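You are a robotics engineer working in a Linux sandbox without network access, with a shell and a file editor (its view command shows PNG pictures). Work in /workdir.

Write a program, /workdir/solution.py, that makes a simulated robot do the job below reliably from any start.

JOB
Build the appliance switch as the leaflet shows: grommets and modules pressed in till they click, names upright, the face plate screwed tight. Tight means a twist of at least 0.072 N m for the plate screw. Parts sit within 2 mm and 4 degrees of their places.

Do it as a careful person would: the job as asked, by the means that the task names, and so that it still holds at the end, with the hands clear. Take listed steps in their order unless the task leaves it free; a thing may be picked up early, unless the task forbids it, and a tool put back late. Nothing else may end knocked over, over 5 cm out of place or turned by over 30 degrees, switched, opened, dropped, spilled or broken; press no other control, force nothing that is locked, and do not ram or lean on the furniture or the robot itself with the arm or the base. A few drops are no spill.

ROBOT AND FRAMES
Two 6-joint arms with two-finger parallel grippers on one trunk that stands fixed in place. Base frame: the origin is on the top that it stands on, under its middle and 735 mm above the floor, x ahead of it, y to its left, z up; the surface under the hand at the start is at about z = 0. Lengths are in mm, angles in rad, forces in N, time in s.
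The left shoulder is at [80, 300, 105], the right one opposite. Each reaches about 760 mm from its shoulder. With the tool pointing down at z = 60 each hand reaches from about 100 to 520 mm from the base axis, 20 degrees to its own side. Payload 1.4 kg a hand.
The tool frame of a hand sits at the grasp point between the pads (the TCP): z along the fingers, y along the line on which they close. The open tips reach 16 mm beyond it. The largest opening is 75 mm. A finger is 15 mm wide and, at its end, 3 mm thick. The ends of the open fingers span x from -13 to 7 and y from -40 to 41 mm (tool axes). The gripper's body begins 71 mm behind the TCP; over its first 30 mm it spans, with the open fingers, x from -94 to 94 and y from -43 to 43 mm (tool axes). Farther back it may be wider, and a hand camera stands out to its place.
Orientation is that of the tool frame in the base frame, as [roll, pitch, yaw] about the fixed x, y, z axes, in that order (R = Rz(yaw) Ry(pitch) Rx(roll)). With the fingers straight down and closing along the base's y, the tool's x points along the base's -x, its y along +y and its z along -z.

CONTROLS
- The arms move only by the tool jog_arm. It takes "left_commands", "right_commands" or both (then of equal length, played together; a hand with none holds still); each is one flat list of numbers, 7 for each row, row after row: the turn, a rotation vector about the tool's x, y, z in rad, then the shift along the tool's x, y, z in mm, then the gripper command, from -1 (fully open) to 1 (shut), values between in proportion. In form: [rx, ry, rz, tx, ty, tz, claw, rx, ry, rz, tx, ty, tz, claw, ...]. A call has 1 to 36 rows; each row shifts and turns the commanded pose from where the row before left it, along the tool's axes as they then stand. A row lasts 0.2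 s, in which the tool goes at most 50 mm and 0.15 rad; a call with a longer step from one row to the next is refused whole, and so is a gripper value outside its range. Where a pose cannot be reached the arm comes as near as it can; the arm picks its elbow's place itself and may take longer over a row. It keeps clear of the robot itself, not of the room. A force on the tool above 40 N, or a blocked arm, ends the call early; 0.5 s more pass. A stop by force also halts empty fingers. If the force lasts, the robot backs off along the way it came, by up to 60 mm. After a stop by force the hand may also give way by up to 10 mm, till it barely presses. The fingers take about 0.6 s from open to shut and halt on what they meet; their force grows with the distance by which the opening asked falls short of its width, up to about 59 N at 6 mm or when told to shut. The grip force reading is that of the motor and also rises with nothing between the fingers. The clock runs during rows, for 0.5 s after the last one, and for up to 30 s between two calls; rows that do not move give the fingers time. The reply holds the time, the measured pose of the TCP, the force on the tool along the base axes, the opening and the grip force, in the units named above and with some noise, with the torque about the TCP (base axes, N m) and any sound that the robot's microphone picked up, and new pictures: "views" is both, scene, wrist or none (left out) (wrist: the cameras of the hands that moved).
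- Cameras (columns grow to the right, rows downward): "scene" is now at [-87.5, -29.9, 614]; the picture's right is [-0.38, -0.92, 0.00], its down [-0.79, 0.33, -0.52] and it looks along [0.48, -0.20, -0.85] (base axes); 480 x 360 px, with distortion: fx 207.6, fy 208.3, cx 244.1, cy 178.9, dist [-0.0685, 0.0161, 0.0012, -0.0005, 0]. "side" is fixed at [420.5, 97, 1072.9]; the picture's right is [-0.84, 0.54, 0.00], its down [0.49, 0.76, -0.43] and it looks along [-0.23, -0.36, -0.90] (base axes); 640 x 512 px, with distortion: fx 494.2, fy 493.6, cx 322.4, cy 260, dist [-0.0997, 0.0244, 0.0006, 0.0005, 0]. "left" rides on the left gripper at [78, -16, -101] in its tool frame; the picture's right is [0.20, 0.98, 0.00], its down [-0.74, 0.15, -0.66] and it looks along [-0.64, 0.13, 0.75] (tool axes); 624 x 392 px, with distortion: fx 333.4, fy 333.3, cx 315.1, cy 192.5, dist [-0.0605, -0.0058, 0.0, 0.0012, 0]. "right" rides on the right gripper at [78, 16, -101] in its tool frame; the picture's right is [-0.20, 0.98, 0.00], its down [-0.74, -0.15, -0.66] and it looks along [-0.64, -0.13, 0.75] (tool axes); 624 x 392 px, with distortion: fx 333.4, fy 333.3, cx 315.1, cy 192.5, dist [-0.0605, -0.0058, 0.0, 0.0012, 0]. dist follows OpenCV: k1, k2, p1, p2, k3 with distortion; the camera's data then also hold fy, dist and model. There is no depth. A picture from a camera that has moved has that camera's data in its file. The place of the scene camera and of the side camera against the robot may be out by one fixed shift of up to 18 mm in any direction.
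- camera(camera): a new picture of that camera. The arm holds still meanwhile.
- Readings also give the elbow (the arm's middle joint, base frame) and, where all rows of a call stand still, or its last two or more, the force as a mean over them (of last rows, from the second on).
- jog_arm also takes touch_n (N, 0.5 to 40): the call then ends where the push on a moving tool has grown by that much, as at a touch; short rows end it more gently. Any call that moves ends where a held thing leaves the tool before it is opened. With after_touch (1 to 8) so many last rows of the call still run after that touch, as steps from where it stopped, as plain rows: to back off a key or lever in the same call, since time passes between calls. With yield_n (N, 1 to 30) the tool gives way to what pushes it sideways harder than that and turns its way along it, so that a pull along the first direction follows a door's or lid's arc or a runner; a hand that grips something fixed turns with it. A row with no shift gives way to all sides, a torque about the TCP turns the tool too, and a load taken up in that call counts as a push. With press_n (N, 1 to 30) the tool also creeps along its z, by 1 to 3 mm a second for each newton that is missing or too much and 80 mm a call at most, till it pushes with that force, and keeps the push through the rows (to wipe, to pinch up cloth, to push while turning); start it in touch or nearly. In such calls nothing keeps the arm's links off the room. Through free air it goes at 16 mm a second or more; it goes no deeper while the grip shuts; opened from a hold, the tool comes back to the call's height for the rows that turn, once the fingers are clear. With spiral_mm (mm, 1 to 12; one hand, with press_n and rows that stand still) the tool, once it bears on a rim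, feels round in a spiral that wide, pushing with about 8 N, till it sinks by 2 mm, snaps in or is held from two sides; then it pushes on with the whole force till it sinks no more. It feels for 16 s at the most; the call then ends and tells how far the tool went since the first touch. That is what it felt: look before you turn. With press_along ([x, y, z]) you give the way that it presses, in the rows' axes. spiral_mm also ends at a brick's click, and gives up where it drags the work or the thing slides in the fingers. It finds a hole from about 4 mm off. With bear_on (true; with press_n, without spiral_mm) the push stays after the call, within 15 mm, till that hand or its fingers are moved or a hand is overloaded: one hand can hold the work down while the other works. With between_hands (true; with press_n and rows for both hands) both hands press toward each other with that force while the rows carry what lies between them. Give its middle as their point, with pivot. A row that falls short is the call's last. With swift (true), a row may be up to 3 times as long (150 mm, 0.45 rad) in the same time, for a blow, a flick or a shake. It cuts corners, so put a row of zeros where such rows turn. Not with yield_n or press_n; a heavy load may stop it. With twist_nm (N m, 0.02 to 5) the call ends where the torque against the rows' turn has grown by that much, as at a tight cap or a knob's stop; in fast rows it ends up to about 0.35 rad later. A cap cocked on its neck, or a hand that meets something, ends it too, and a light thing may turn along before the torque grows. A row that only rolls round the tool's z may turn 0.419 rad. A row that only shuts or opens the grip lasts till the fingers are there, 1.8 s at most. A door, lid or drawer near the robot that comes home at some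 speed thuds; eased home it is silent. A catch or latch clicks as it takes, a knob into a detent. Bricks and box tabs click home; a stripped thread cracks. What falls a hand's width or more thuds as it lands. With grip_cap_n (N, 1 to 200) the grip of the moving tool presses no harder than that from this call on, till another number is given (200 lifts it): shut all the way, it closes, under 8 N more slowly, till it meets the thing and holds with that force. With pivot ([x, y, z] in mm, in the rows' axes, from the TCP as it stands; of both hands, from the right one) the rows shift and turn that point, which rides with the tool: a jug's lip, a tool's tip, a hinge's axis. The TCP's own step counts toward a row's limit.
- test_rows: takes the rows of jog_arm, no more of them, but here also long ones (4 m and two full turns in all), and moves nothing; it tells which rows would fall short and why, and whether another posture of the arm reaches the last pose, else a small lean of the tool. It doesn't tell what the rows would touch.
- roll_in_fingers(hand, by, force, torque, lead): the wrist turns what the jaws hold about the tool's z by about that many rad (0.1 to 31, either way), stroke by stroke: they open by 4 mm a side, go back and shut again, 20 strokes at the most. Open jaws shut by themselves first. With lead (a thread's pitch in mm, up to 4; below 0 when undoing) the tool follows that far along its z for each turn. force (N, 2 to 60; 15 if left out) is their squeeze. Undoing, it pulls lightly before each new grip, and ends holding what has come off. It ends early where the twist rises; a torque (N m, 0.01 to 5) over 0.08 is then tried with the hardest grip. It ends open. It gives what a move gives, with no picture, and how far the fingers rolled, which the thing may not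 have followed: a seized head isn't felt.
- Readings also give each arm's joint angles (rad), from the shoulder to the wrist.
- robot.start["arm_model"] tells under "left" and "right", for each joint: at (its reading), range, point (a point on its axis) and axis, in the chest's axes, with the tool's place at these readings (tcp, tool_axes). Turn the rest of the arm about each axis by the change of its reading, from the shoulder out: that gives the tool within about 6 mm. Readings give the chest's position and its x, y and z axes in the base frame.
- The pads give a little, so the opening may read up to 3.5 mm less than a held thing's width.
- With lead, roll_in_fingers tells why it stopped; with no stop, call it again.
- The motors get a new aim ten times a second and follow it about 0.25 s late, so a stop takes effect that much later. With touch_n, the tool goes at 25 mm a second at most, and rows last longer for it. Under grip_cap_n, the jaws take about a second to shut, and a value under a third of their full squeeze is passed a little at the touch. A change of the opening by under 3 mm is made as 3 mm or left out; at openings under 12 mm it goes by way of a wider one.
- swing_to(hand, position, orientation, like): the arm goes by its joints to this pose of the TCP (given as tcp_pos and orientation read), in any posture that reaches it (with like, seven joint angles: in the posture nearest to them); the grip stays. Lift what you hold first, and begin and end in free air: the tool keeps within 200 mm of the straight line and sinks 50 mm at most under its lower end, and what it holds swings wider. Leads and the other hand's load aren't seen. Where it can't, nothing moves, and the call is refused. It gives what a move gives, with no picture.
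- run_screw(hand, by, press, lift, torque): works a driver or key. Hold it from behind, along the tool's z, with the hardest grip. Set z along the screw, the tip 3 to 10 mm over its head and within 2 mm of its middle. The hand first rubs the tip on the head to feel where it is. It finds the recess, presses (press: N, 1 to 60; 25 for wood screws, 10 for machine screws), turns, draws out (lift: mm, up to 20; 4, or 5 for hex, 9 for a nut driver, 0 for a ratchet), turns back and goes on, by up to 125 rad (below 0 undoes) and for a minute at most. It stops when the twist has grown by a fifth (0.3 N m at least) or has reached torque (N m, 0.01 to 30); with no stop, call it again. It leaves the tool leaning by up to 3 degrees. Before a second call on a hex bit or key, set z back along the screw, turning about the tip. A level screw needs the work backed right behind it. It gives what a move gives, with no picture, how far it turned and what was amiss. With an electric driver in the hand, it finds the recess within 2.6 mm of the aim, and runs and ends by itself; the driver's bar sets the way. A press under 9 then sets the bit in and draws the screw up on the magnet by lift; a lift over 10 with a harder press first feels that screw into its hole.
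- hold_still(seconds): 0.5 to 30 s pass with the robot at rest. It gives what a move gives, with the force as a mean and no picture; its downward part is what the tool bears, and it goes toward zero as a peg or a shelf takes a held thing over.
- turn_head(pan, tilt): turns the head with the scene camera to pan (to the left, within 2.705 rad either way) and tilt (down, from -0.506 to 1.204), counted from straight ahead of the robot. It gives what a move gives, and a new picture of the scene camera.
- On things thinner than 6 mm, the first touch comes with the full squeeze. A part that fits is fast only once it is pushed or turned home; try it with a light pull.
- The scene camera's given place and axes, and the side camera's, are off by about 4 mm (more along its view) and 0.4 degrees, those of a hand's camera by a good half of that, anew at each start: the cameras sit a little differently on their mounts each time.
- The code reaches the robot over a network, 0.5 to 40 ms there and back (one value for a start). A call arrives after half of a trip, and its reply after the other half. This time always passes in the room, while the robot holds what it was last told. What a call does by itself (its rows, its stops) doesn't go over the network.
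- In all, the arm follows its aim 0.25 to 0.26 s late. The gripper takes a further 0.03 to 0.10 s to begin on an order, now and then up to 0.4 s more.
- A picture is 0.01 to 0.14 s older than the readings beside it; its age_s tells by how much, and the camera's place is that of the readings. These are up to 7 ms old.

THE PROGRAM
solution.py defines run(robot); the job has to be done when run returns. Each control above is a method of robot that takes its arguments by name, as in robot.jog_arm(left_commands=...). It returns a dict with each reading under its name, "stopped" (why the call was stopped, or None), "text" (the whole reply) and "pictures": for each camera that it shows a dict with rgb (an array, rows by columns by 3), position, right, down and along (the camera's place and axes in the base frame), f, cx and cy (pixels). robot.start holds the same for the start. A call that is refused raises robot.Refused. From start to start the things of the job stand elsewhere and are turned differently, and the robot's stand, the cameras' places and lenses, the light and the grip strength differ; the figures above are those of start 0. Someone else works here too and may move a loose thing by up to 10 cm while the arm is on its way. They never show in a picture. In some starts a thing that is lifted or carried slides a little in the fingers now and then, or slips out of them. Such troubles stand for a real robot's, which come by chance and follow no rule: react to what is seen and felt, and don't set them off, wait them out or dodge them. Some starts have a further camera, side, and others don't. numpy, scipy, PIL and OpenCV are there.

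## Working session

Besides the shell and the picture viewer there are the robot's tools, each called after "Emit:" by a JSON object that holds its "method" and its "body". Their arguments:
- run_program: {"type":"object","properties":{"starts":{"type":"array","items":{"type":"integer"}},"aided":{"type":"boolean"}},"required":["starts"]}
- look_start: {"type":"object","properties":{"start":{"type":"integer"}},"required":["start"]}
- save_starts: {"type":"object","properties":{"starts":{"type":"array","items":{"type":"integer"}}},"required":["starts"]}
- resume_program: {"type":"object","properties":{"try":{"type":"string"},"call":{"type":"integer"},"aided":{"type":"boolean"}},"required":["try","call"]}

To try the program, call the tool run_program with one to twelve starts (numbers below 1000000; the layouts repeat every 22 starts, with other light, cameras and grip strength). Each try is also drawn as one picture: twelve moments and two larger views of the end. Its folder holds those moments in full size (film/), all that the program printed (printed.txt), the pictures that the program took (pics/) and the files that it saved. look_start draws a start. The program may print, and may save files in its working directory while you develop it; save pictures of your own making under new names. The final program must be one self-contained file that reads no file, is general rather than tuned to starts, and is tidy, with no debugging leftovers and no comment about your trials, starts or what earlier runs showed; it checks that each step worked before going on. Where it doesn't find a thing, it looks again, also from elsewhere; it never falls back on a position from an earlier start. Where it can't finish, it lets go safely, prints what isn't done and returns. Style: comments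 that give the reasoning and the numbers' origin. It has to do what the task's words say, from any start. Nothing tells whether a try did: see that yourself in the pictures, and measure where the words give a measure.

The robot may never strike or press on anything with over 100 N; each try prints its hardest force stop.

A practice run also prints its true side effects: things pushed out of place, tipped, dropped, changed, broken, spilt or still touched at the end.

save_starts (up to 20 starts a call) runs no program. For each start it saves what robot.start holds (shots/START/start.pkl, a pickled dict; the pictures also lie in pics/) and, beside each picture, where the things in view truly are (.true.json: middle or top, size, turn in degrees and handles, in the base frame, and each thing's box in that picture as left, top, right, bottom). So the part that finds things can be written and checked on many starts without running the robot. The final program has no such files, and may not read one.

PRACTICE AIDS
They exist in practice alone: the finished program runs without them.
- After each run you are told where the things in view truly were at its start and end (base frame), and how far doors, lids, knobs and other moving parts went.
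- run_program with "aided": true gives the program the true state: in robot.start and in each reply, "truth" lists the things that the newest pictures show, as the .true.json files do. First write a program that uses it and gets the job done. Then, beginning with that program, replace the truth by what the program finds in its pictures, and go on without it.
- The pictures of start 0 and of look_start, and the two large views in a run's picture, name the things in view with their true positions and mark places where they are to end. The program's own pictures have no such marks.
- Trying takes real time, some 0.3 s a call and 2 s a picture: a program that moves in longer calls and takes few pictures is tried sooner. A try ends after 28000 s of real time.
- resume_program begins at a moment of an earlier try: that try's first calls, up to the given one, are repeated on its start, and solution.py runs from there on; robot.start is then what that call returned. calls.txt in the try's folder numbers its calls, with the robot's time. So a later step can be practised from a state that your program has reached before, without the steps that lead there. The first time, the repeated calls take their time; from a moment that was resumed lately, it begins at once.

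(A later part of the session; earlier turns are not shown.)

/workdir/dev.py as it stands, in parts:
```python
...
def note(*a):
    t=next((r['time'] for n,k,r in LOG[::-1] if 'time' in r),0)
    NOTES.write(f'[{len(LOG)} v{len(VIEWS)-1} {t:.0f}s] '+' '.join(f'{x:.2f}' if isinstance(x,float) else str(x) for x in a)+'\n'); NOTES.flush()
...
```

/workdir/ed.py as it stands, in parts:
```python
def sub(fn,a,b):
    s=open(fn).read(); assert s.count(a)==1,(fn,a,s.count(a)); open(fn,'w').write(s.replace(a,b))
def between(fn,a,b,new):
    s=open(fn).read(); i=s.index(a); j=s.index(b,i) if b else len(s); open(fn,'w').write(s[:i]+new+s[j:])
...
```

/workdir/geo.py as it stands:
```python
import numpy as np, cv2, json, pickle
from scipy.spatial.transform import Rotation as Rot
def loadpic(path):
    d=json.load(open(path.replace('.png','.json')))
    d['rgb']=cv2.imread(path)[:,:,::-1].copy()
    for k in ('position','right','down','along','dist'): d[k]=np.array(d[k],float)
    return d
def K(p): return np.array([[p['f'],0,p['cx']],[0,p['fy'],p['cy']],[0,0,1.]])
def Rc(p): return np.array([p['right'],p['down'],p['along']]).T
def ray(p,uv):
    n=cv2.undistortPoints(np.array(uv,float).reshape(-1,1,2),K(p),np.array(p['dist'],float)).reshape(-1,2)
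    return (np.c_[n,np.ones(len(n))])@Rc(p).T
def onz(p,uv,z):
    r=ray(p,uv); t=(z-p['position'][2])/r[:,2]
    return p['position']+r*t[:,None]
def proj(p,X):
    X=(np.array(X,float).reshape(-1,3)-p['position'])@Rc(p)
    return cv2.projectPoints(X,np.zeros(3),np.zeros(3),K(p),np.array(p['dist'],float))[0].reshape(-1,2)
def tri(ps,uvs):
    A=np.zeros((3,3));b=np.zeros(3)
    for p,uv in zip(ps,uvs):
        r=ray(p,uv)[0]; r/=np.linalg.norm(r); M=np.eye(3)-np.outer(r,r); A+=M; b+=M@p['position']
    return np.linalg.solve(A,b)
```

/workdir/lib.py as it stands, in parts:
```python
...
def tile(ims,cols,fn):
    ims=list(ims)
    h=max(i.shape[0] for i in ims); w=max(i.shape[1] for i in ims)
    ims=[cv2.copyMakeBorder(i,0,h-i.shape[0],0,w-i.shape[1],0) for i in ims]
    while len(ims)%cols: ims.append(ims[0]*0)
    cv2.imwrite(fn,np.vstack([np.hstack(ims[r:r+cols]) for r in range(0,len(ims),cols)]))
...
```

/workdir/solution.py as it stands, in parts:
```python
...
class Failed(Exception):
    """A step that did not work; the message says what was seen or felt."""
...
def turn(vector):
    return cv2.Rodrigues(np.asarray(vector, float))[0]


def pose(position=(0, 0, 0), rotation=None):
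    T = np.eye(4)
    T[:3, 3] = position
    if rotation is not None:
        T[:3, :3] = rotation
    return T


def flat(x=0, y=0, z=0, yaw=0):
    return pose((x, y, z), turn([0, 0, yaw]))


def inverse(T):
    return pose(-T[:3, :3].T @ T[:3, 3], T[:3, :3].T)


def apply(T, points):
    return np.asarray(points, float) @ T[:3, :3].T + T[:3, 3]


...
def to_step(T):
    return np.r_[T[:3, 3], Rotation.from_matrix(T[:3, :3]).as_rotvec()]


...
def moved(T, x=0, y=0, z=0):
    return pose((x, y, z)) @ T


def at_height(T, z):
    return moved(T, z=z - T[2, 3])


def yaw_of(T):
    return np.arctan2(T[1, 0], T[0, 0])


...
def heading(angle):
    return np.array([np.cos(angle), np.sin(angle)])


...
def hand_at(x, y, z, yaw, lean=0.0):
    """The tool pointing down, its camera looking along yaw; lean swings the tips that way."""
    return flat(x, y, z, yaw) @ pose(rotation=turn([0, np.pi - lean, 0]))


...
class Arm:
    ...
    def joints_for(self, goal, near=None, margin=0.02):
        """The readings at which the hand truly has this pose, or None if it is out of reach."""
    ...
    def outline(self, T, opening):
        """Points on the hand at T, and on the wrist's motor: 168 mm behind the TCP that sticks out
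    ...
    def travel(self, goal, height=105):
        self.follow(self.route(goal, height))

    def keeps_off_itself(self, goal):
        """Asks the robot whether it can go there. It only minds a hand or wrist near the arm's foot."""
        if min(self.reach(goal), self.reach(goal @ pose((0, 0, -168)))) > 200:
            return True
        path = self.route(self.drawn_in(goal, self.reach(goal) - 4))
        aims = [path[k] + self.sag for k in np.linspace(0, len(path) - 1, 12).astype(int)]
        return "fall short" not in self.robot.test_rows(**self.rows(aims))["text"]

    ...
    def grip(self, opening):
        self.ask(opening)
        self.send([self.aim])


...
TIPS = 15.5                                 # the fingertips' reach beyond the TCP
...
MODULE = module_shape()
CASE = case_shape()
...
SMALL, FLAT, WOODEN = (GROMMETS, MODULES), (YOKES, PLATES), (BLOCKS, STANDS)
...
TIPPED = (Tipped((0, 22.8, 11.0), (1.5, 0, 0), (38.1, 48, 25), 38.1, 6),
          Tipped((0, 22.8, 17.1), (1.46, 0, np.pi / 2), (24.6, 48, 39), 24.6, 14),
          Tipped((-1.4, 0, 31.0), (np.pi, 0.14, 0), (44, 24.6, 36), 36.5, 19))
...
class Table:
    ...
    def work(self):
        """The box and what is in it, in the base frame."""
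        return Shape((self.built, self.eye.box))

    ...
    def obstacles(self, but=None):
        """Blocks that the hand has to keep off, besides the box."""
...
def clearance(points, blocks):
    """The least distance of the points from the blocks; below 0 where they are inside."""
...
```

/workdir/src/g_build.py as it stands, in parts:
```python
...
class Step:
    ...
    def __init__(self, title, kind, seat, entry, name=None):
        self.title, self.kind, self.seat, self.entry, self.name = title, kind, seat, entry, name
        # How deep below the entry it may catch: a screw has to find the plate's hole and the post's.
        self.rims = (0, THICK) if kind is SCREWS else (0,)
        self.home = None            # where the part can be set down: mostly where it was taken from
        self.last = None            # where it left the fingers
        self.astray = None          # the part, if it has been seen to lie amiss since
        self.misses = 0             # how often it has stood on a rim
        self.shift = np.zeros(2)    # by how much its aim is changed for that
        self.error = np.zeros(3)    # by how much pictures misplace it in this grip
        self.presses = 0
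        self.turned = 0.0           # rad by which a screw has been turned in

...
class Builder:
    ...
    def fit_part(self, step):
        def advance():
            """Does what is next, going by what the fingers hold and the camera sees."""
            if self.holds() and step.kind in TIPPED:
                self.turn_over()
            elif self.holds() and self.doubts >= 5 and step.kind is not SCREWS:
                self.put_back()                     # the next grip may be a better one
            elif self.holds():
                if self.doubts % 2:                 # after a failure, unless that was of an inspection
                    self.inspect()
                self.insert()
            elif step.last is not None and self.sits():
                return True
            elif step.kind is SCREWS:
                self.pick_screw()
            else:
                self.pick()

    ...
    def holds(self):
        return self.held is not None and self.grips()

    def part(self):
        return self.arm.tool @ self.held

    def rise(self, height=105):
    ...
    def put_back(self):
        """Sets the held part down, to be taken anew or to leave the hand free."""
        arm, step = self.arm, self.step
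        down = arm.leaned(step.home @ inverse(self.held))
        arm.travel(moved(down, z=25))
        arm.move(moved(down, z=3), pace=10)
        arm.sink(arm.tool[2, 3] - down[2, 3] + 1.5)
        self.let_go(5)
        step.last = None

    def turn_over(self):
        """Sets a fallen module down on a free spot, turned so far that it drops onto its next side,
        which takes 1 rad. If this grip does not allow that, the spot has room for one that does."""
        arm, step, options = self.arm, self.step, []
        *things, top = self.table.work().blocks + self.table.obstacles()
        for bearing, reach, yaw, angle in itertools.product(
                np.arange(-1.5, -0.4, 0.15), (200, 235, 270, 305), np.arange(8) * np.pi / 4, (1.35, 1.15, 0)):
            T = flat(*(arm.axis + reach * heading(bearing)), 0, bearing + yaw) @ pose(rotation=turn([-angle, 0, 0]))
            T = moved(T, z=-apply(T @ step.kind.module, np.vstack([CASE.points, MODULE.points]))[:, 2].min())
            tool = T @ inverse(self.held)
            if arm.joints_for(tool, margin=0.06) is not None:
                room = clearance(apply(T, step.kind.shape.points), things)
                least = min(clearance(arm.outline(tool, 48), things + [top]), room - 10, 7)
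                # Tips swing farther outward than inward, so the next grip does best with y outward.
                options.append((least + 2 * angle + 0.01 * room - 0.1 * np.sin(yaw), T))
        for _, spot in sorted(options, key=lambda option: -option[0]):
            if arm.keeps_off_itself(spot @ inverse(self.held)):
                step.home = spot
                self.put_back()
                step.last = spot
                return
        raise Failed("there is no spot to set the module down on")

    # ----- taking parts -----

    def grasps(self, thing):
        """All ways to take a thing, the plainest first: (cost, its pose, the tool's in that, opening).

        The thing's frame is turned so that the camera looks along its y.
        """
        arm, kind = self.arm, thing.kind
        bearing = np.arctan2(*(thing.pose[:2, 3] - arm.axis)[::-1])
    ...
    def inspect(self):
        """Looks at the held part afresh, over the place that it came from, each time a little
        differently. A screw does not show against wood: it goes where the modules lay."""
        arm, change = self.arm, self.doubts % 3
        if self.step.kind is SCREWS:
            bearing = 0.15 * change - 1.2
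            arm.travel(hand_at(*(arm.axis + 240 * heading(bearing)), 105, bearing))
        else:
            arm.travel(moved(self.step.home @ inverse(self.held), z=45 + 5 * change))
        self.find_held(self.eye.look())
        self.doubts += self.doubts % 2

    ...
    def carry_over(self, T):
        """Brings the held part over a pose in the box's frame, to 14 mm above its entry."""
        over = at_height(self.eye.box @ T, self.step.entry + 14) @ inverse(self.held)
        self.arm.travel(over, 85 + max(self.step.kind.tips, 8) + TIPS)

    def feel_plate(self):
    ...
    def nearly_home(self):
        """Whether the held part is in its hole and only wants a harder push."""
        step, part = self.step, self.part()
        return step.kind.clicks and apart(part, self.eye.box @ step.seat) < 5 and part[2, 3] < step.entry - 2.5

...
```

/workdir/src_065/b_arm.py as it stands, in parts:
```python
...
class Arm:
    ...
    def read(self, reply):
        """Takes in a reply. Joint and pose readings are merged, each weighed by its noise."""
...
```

View /workdir/v/a.png

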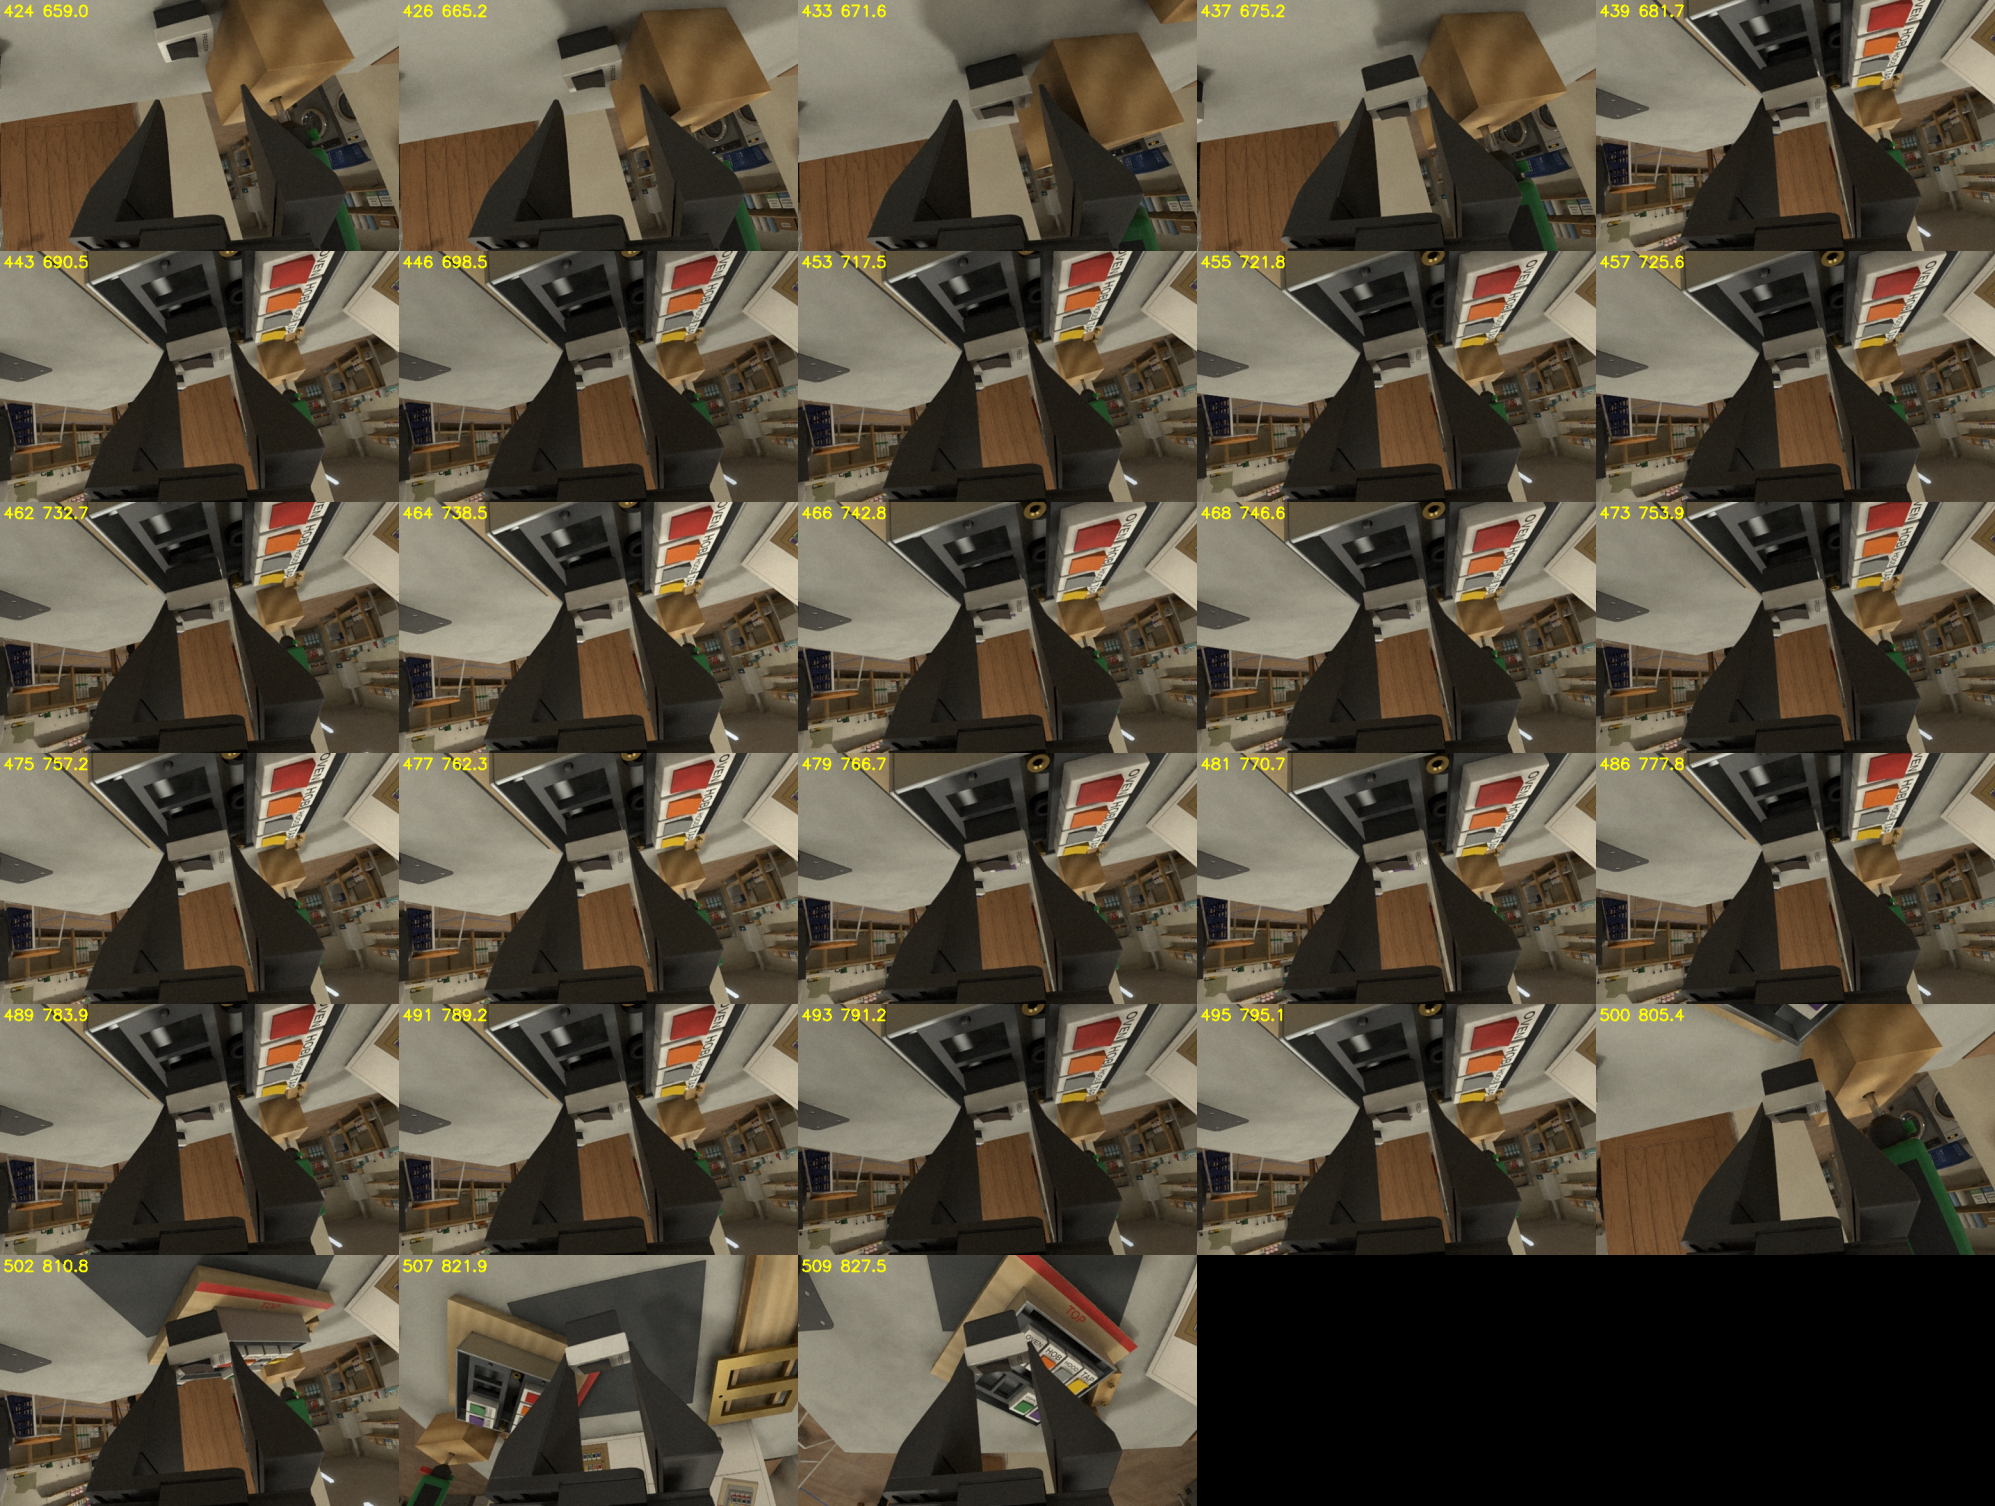

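```bash
cd /workdir && python - <<'E'
import cv2,glob,os,numpy as np,json,re
from lib import tile
d='runs/065_start166/pics/'
ims=[cv2.resize(cv2.imread(d+f'{n}_right.png')[0:230,170:450],None,fx=2.4,fy=2.4,interpolation=cv2.INTER_CUBIC) for n in (479,483,500,502,504,544)]
ims=[(255*(i/255.)**.65).astype(np.uint8) for i in ims]
tile(ims,3,'v/a.png')
print(json.load(open(d+'504_right.json')))
# leans vs rim misses in earlier aided runs
import collections
S=collections.defaultdict(list)
for f in sorted(glob.glob('runs/0[4-6][0-9]_start*/notes.txt')):
    if int(f[5:8])<44 or int(f[5:8])>61: continue
    for blk in open(f).read().split('== ')[1:]:
        t=blk.split(' call')[0]
        if 'module' not in t and 'grommet' not in t: continue
        m=re.findall(r'plan_grasp .* z \[\s*(\S+)\s+(\S+)\s+(\S+?)\s*\]',blk)
        if not m or 'line_up' not in blk: continue
        S[(t.split()[1],round(float(m[-1][1]),1),abs(round(float(m[-1][0]),2)))].append(blk.count('on the rim'))
for k in sorted(S): print(k,len(S[k]),sum(S[k]),max(S[k]))
E
```

```text
{'position': [328.0, -142.7, 132.3], 'right': [0.9765, -0.1276, 0.1732], 'down': [-0.2009, -0.2526, 0.9465], 'along': [-0.077, -0.9592, -0.2723], 'f': 333.4, 'cx': 315.1, 'cy': 192.5, 'fy': 333.3, 'dist': [-0.0605, -0.0058, 0.0, 0.0012, 0], 'model': 'radial', 'age_s': 0.018}
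('grommet', -0.2, 0.0) 13 7 1
('grommet', -0.1, 0.0) 21 2 1
('grommet', -0.0, 0.0) 74 8 1
('grommet', -0.0, 0.08) 4 0 0
('grommet', 0.1, 0.0) 4 0 0
('module', -0.5, 0.0) 7 2 1
('module', -0.4, 0.0) 1 0 0
('module', -0.3, 0.0) 3 0 0
('module', -0.2, 0.0) 4 0 0
('module', -0.1, 0.0) 15 0 0
('module', -0.0, 0.0) 397 3 1
('module', -0.0, 0.08) 4 0 0
('module', 0.1, 0.0) 10 0 0
('module', 0.2, 0.0) 3 0 0
```

View /workdir/v/a.png

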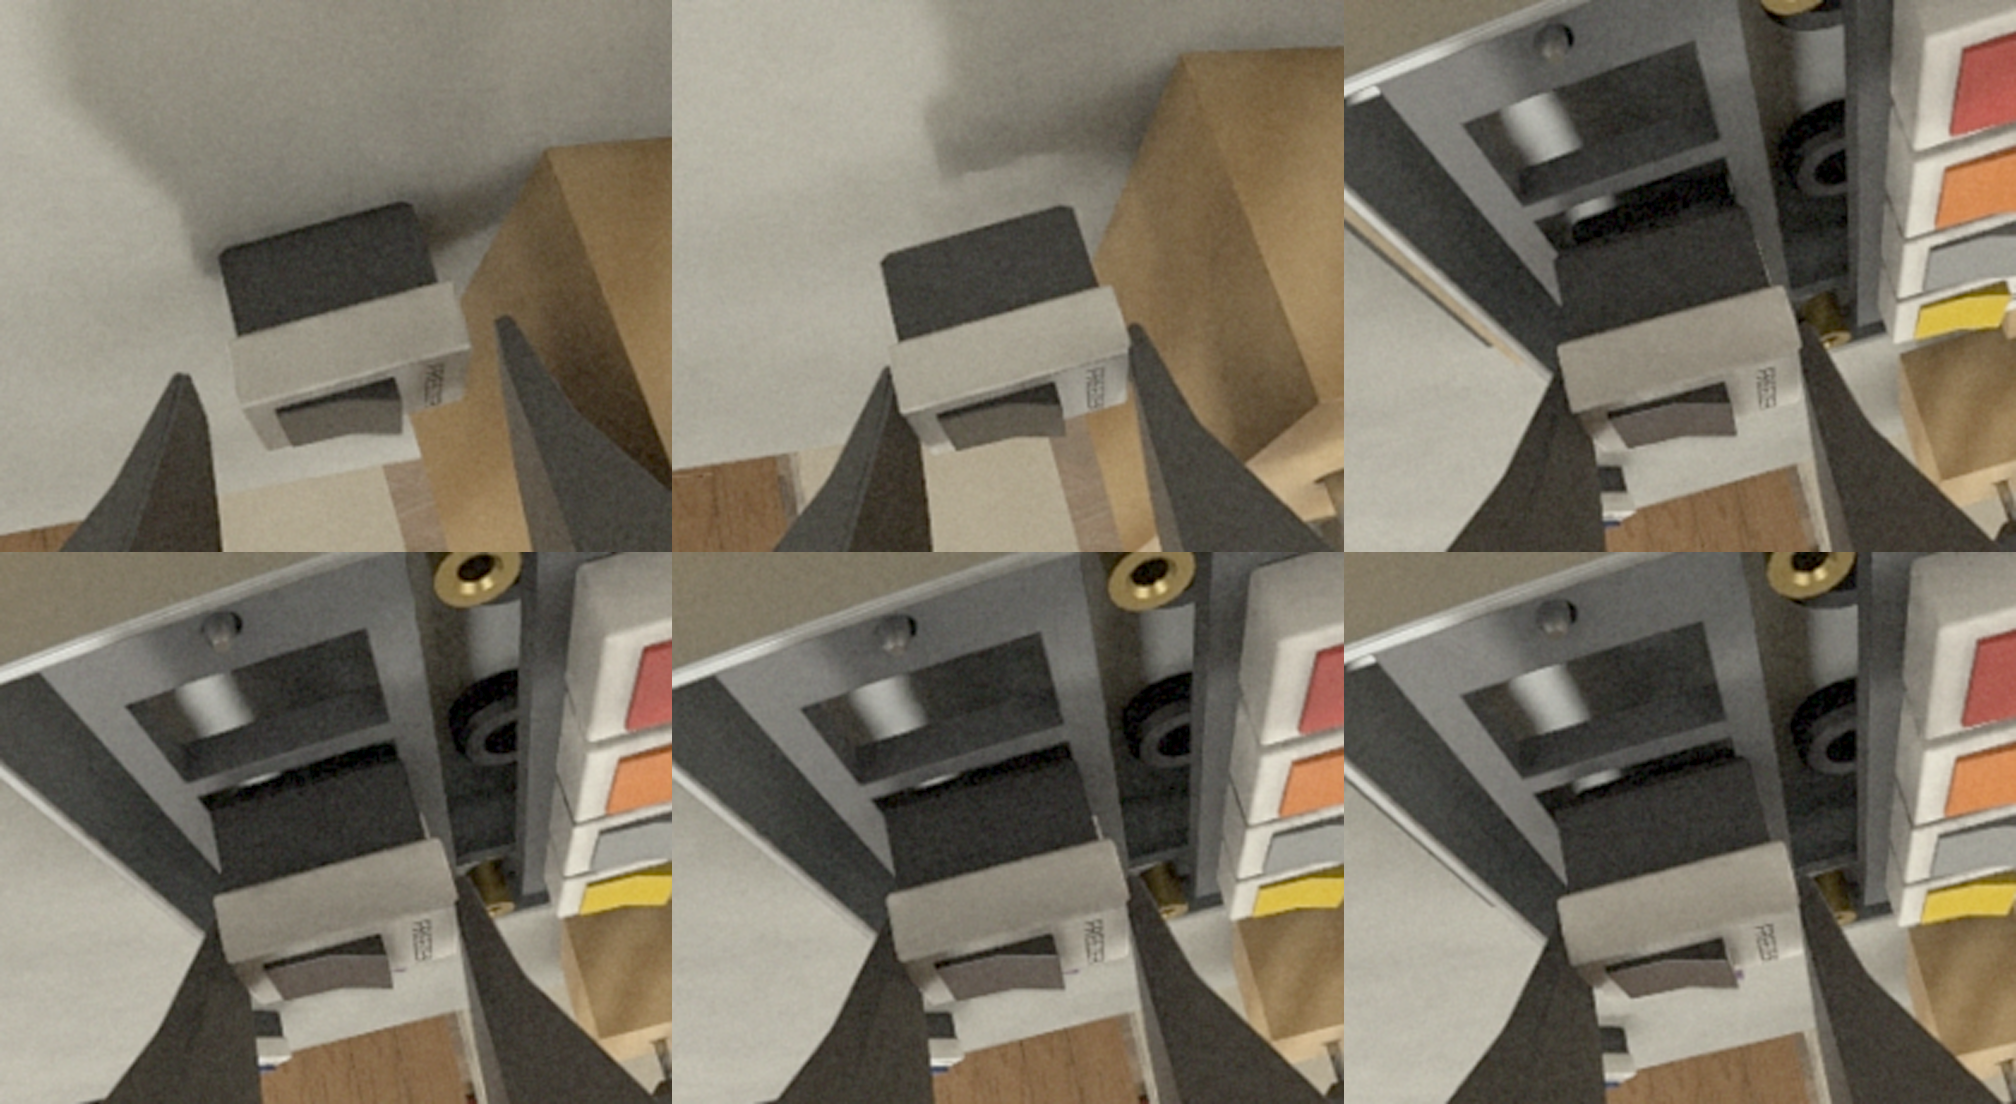

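```bash
cd /workdir && python - <<'E'
from ed import *
sub(G,'''            if self.holds() and step.kind in TIPPED:
                self.turn_over()
''','''            if self.holds() and (step.kind in TIPPED or self.held_awkwardly()):
                self.set_aside()
''')
sub(G,'''    def part(self):
        return self.arm.tool @ self.held
''','''    def held_awkwardly(self):
        """Whether a small part should be taken anew. A hand that leans by more than 25 degrees holds
        it by a corner of the pads, about which it swings; one that comes from behind sees too little."""
        step = self.step
        turned = np.linalg.norm(to_step(hand_at(0, 0, 0, -np.pi / 2) @ self.held)[3:])
        return step.kind in SMALL and turned > 0.45 and step.regrips < 2 and not self.nearly_home()

    def part(self):
        return self.arm.tool @ self.held

    def carry(self, goal):
        """Travels with the part's underside 85 mm high; the rockers in the box reach up to 73 mm."""
        self.arm.travel(goal, 85 + max(self.step.kind.tips, 8) + TIPS)
''')
sub(G,"        arm.travel(moved(down, z=25))\n","        self.carry(moved(down, z=25))\n")
sub(G,"            arm.travel(hand_at(*(arm.axis + 240 * heading(bearing)), 105, bearing))\n","            self.carry(hand_at(*(arm.axis + 240 * heading(bearing)), 105, bearing))\n")
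sub(G,"            arm.travel(moved(self.step.home @ inverse(self.held), z=45 + 5 * change))\n","            self.carry(moved(self.step.home @ inverse(self.held), z=45 + 5 * change))\n")
sub(G,'''        over = at_height(self.eye.box @ T, self.step.entry + 14) @ inverse(self.held)
        self.arm.travel(over, 85 + max(self.step.kind.tips, 8) + TIPS)
''','''        self.carry(at_height(self.eye.box @ T, self.step.entry + 14) @ inverse(self.held))
''')
between(G,'    def turn_over(self):','    # ----- taking parts -----','''    def set_aside(self):
        """Sets a small part down on a free spot, where there is room for a better grip. A fallen
        module is turned so far that it drops onto its next side (1 rad), if this grip allows that."""
        arm, step, fallen, options = self.arm, self.step, self.step.kind in TIPPED, []
        *things, top = self.table.work().blocks + self.table.obstacles()
        for bearing, reach, yaw, angle in itertools.product(np.arange(-1.5, -0.4, 0.15), (200, 235, 270, 305),
                                                            np.arange(8) * np.pi / 4, (1.35, 1.15) * fallen + (0,)):
            T = flat(*(arm.axis + reach * heading(bearing)), 0, bearing + yaw) @ pose(rotation=turn([-angle, 0, 0]))
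            if fallen:
                T = moved(T, z=-apply(T @ step.kind.module, np.vstack([CASE.points, MODULE.points]))[:, 2].min())
            tool = T @ inverse(self.held)
            if arm.joints_for(tool, margin=0.06) is not None:
                room = clearance(apply(T, step.kind.shape.points), things)
                least = min(clearance(arm.outline(tool, 48), things + [top]), room - 10, 7)
                # The next grip does best with a standing part's y inward, and a fallen one's outward,
                # since the tips swing farther outward than inward.
                options.append((least + 2 * angle + 0.01 * room + (-0.1 if fallen else 0.1) * np.sin(yaw), T))
        step.regrips += not fallen
        for _, spot in sorted(options, key=lambda option: -option[0]):
            if arm.keeps_off_itself(spot @ inverse(self.held)):
                step.home = spot
                self.put_back()
                step.last = spot
                return
        raise Failed(f"there is no spot to set the {step.kind.name} down on")

''')
sub(G,'''        self.presses = 0
''','''        self.regrips = 0
        self.presses = 0
''')
E
cat > dev11.py <<'E'

# ---- test: steep first grips, and a failure over the box followed by inspect / put_back
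_gr=Builder.grasps
def grasps(s,thing):
    o=_gr(s,thing); st=s.step
    if thing.kind in SMALL and st.regrips==0 and st.title in('left grommet','tap module','hood module') and not st.astray:
        lean=.5 if st.title=='tap module' else .6
        return [x for x in o if abs(abs(x[2][1,2])-np.sin(lean))<.02]
    return o
Builder.grasps=grasps
_pb=Builder.put_back
def put_back(s):
    T=s.step.home@inverse(s.held); note('  down at',s.step.home[:3,3].round(),'yaw %.2f'%yaw_of(s.step.home),'tool z',T[:3,2],'room %.1f'%clearance(s.arm.outline(T,48),s.table.obstacles())); _pb(s)
Builder.put_back=put_back
_lu=Builder.line_up
def line_up(s):
    r=_lu(s); st=s.step; st.tests=getattr(st,'tests',0)+1
    if st.title=='hood module' and st.tests==1: raise Failed('test failure')
    if st.title=='hood module' and st.tests==2: s.doubts=4; raise Failed('test failure 2')
    return r
Builder.line_up=line_up
_ls=leaflet_steps
def leaflet_steps(): return [s for s in _ls() if s.title in('left grommet','right grommet','top yoke','tap module','hood module')]
Builder.screw_tight=lambda s:None
E
cat src/*.py dev.py dev2.py dev11.py > solution.py; python -c "import ast;ast.parse(open('solution.py').read())"; grep -n "arm.travel" src/g_build.py; awk 'length>119' src/*.py
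```

```text
149:        self.arm.travel(goal, 85 + max(self.step.kind.tips, 8) + TIPS)
309:        arm.travel(moved(thing.pose @ hold, z=45))
317:            arm.travel(over)
351:        arm.travel(moved(screw.pose @ hold, z=40))
581:                self.arm.travel(hand_at(*seat[:2, 3], 110, yaw_of(self.eye.box) + yaw))
611:        arm.travel(hand_at(*seat[:2, 3], 110, (first + last) / 2))
681:        arm.travel(hand_at(*(arm.axis + 280 * heading(-1.1)), 140, -1.1), 120)
```

Emit:
{"method": "run_program", "body": {"starts": [166,165,150,147], "aided": true}}

```text
start 166: the program ran to its end; ended at 404 s after 364 calls; force stops 0; side effects: none; picture: runs/066_start166/film.png
truly, at the start (base frame, mm): grid yoke middle [228.0, -92.0, 22.0], turned -89.0 degrees; grid yoke middle [306.0, -90.0, 22.0], turned -89.0 degrees; face plate middle [433.0, -87.0, 22.0], turned -89.0 degrees; cable grommet middle [398.0, -465.0, 8.0], turned -94.0 degrees; cable grommet middle [395.0, -511.0, 8.0], turned -94.0 degrees; oven switch module middle [198.0, -372.0, 17.0], turned -93.0 degrees; hob switch module middle [127.0, -530.0, 17.0], turned -81.0 degrees; hood switch module middle [354.0, -639.0, 17.0], turned -70.0 degrees; boiling tap switch module middle [182.0, -450.0, 17.0], turned -62.0 degrees; fridge switch module middle [216.0, -604.0, 17.0], turned -51.0 degrees; freezer switch module middle [337.0, -512.0, 17.0], turned -79.0 degrees; dishwasher switch module middle [292.0, -562.0, 17.0], turned -75.0 degrees; wine cooler switch module middle [311.0, -443.0, 17.0], turned -88.0 degrees; leg socket middle [356.0, 243.0, 28.0], turned -90.0 degrees; levelling foot middle [465.0, 243.0, 21.0], turned -90.0 degrees; socket block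 middle [310.0, 243.0, 9.0], turned -90.0 degrees
truly, at the end (base frame, mm): grid yoke middle [228.0, -92.0, 22.0], turned -89.0 degrees; grid yoke middle [387.0, -295.0, 52.0], turned -90.0 degrees; face plate middle [433.0, -87.0, 22.0], turned -89.0 degrees; cable grommet middle [367.0, -323.0, 23.0], turned 1.0 degrees; cable grommet middle [367.0, -267.0, 23.0], turned -151.0 degrees; oven switch module middle [198.0, -372.0, 17.0], turned -93.0 degrees; hob switch module middle [127.0, -530.0, 17.0], turned -81.0 degrees; hood switch module middle [354.0, -639.0, 17.0], turned -70.0 degrees; boiling tap switch module middle [182.0, -450.0, 17.0], turned -62.0 degrees; fridge switch module middle [216.0, -604.0, 17.0], turned -51.0 degrees; freezer switch module middle [337.0, -512.0, 17.0], turned -79.0 degrees; dishwasher switch module middle [292.0, -562.0, 17.0], turned -75.0 degrees; wine cooler switch module middle [311.0, -443.0, 17.0], turned -88.0 degrees; leg socket middle [356.0, 243.0, 28.0], turned -90.0 degrees; levelling foot middle [465.0, 243.0, 21.0], turned -90.0 degrees; socket block middle [310.0, 243.0, 9.0], turned -90.0 degrees
truly, parts that move: electric cross screwdriver shaft turns from 0 (shut) to 360 (open) degrees: -0 at the start, -0 to -0 on the way, -0 at the end
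left grommet: the grommet is not where it was seen
tap module: the module is out of reach
tap module: the module is out of reach
tap module: the module is out of reach
tap module: the module is out of reach
tap module: the module is out of reach
tap module: the module is out of reach
tap module: the module is out of reach
tap module: the module is out of reach
tap module: the module is out of reach
tap module: the module is out of reach
tap module: the module is out of reach
tap module: the module is out of reach
Stopped: tap module: given up. Not done: tap module, hood module, tightening.

start 165: the program ran to its end; ended at 621 s after 403 calls; force stops 0; side effects: none; picture: runs/066_start165/film.png
truly, at the start (base frame, mm): grid yoke middle [187.0, -98.0, 22.0], turned -90.0 degrees; grid yoke middle [265.0, -99.0, 22.0], turned -90.0 degrees; face plate middle [392.0, -100.0, 22.0], turned -90.0 degrees; cable grommet middle [352.0, -447.0, 8.0], turned -85.0 degrees; cable grommet middle [392.0, -528.0, 8.0], turned -83.0 degrees; oven switch module middle [307.0, -511.0, 17.0], turned -77.0 degrees; hob switch module middle [256.0, -575.0, 17.0], turned -85.0 degrees; hood switch module middle [393.0, -592.0, 17.0], turned -103.0 degrees; boiling tap switch module middle [182.0, -467.0, 17.0], turned -78.0 degrees; fridge switch module middle [208.0, -647.0, 17.0], turned -94.0 degrees; freezer switch module middle [335.0, -571.0, 17.0], turned -101.0 degrees; dishwasher switch module middle [220.0, -517.0, 17.0], turned -80.0 degrees; wine cooler switch module middle [272.0, -445.0, 17.0], turned -82.0 degrees; leg socket middle [356.0, 243.0, 28.0], turned -90.0 degrees; levelling foot middle [465.0, 243.0, 21.0], turned -90.0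 degrees; socket block middle [310.0, 243.0, 9.0], turned -90.0 degrees
truly, at the end (base frame, mm): grid yoke middle [187.0, -98.0, 22.0], turned -90.0 degrees; grid yoke middle [386.0, -295.0, 52.0], turned -90.0 degrees; face plate middle [392.0, -100.0, 22.0], turned -90.0 degrees; cable grommet middle [367.0, -323.0, 23.0], turned 13.0 degrees; cable grommet middle [367.0, -267.0, 23.0], turned -142.0 degrees; oven switch module middle [307.0, -511.0, 17.0], turned -77.0 degrees; hob switch module middle [256.0, -575.0, 17.0], turned -85.0 degrees; hood switch module middle [386.0, -308.0, 56.0], turned -90.0 degrees; boiling tap switch module middle [386.0, -335.0, 56.0], turned -90.0 degrees; fridge switch module middle [208.0, -647.0, 17.0], turned -94.0 degrees; freezer switch module middle [335.0, -571.0, 17.0], turned -101.0 degrees; dishwasher switch module middle [220.0, -517.0, 17.0], turned -80.0 degrees; wine cooler switch module middle [272.0, -445.0, 17.0], turned -82.0 degrees; plate screw middle [442.0, -521.0, 21.0], turned -115.0 degrees; leg socket middle [356.0, 243.0, 28.0], turned -90.0 degrees; levelling foot middle [465.0, 243.0, 21.0], turned -90.0 degrees
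hood module: the module is not where it was seen
hood module: test failure
hood module: test failure 2
The switch is built.

start 150: the program ran to its end; ended at 319 s after 358 calls; force stops 0; side effects: none; picture: runs/066_start150/film.png
truly, at the start (base frame, mm): grid yoke middle [191.0, -99.0, 22.0], turned -91.0 degrees; grid yoke middle [269.0, -100.0, 22.0], turned -91.0 degrees; face plate middle [396.0, -102.0, 22.0], turned -91.0 degrees; cable grommet middle [385.0, -457.0, 8.0], turned -93.0 degrees; cable grommet middle [399.0, -515.0, 8.0], turned -61.0 degrees; oven switch module middle [334.0, -508.0, 17.0], turned -105.0 degrees; hob switch module middle [178.0, -585.0, 17.0], turned -53.0 degrees; hood switch module middle [411.0, -567.0, 17.0], turned -98.0 degrees; boiling tap switch module middle [160.0, -353.0, 17.0], turned -103.0 degrees; fridge switch module middle [253.0, -623.0, 17.0], turned -80.0 degrees; freezer switch module middle [400.0, -612.0, 17.0], turned -97.0 degrees; dishwasher switch module middle [196.0, -409.0, 17.0], turned -119.0 degrees; wine cooler switch module middle [290.0, -456.0, 17.0], turned -69.0 degrees; plate screw middle [458.0, -495.0, 21.0], turned -96.0 degrees; leg socket middle [356.0, 243.0, 28.0], turned -90.0 degrees; levelling foot middle [465.0, 243.0, 21.0], turned -90.0 degrees
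truly, at the end (base frame, mm): grid yoke middle [191.0, -99.0, 22.0], turned -91.0 degrees; grid yoke middle [387.0, -295.0, 52.0], turned -90.0 degrees; face plate middle [396.0, -102.0, 22.0], turned -91.0 degrees; cable grommet middle [367.0, -323.0, 23.0], turned 45.0 degrees; cable grommet middle [367.0, -267.0, 23.0], turned -121.0 degrees; oven switch module middle [334.0, -508.0, 17.0], turned -105.0 degrees; hob switch module middle [178.0, -585.0, 17.0], turned -53.0 degrees; hood switch module middle [411.0, -567.0, 17.0], turned -98.0 degrees; boiling tap switch module middle [160.0, -353.0, 17.0], turned -103.0 degrees; fridge switch module middle [253.0, -623.0, 17.0], turned -80.0 degrees; freezer switch module middle [400.0, -612.0, 17.0], turned -97.0 degrees; dishwasher switch module middle [196.0, -409.0, 17.0], turned -119.0 degrees; wine cooler switch module middle [290.0, -456.0, 17.0], turned -69.0 degrees; leg socket middle [356.0, 243.0, 28.0], turned -90.0 degrees; levelling foot middle [465.0, 243.0, 21.0], turned -90.0 degrees; socket block middle [310.0, 243.0, 9.0], turned -90.0 degrees
tap module: the module is out of reach
tap module: the module is out of reach
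tap module: the module is out of reach
tap module: the module is out of reach
tap module: the module is out of reach
tap module: the module is out of reach
tap module: the module is out of reach
tap module: the module is out of reach
tap module: the module is out of reach
tap module: the module is out of reach
tap module: the module is out of reach
tap module: the module is out of reach
Stopped: tap module: given up. Not done: tap module, hood module, tightening.

start 147: the program ran to its end; ended at 220 s after 151 calls; force stops 0; side effects: none; picture: runs/066_start147/film.png
truly, at the start (base frame, mm): grid yoke middle [111.0, -110.0, 22.0], turned -84.0 degrees; grid yoke middle [188.0, -102.0, 22.0], turned -84.0 degrees; face plate middle [315.0, -89.0, 22.0], turned -84.0 degrees; cable grommet middle [343.0, -452.0, 8.0], turned -102.0 degrees; cable grommet middle [378.0, -515.0, 8.0], turned -57.0 degrees; oven switch module middle [316.0, -501.0, 17.0], turned -84.0 degrees; hob switch module middle [180.0, -590.0, 17.0], turned -105.0 degrees; hood switch module middle [277.0, -665.0, 17.0], turned -88.0 degrees; boiling tap switch module middle [202.0, -362.0, 17.0], turned -94.0 degrees; fridge switch module middle [113.0, -583.0, 17.0], turned -108.0 degrees; freezer switch module middle [177.0, -486.0, 17.0], turned -90.0 degrees; dishwasher switch module middle [290.0, -557.0, 17.0], turned -111.0 degrees; wine cooler switch module middle [284.0, -443.0, 17.0], turned -93.0 degrees; leg socket middle [356.0, 243.0, 28.0], turned -90.0 degrees; levelling foot middle [465.0, 243.0, 21.0], turned -90.0 degrees; socket block middle [310.0, 243.0, 9.0], turned -90.0 degrees
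truly, at the end (base frame, mm): grid yoke middle [111.0, -110.0, 22.0], turned -84.0 degrees; grid yoke middle [188.0, -102.0, 22.0], turned -84.0 degrees; face plate middle [315.0, -89.0, 22.0], turned -84.0 degrees; cable grommet middle [343.0, -452.0, 8.0], turned -102.0 degrees; cable grommet middle [378.0, -515.0, 8.0], turned -57.0 degrees; oven switch module middle [316.0, -501.0, 17.0], turned -84.0 degrees; hob switch module middle [180.0, -590.0, 17.0], turned -105.0 degrees; hood switch module middle [277.0, -665.0, 17.0], turned -88.0 degrees; boiling tap switch module middle [202.0, -362.0, 17.0], turned -94.0 degrees; fridge switch module middle [113.0, -583.0, 17.0], turned -108.0 degrees; freezer switch module middle [177.0, -486.0, 17.0], turned -90.0 degrees; dishwasher switch module middle [290.0, -557.0, 17.0], turned -111.0 degrees; wine cooler switch module middle [284.0, -443.0, 17.0], turned -93.0 degrees; leg socket middle [356.0, 243.0, 28.0], turned -90.0 degrees; levelling foot middle [465.0, 243.0, 21.0], turned -90.0 degrees; socket block middle [310.0, 243.0, 9.0], turned -90.0 degrees
left grommet: the grommet is not where it was seen
left grommet: the grommet is not where it was seen
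left grommet: the grommet is not where it was seen
left grommet: the grommet is not where it was seen
left grommet: the grommet is not where it was seen
left grommet: the grommet is not where it was seen
left grommet: the grommet is not where it was seen
left grommet: the grommet is not where it was seen
left grommet: the grommet is not where it was seen
left grommet: the grommet is not where it was seen
left grommet: the grommet is not where it was seen
left grommet: the grommet is not where it was seen
Stopped: left grommet: given up. Not done: left grommet, right grommet, top yoke, tap module, hood module, tightening.
```

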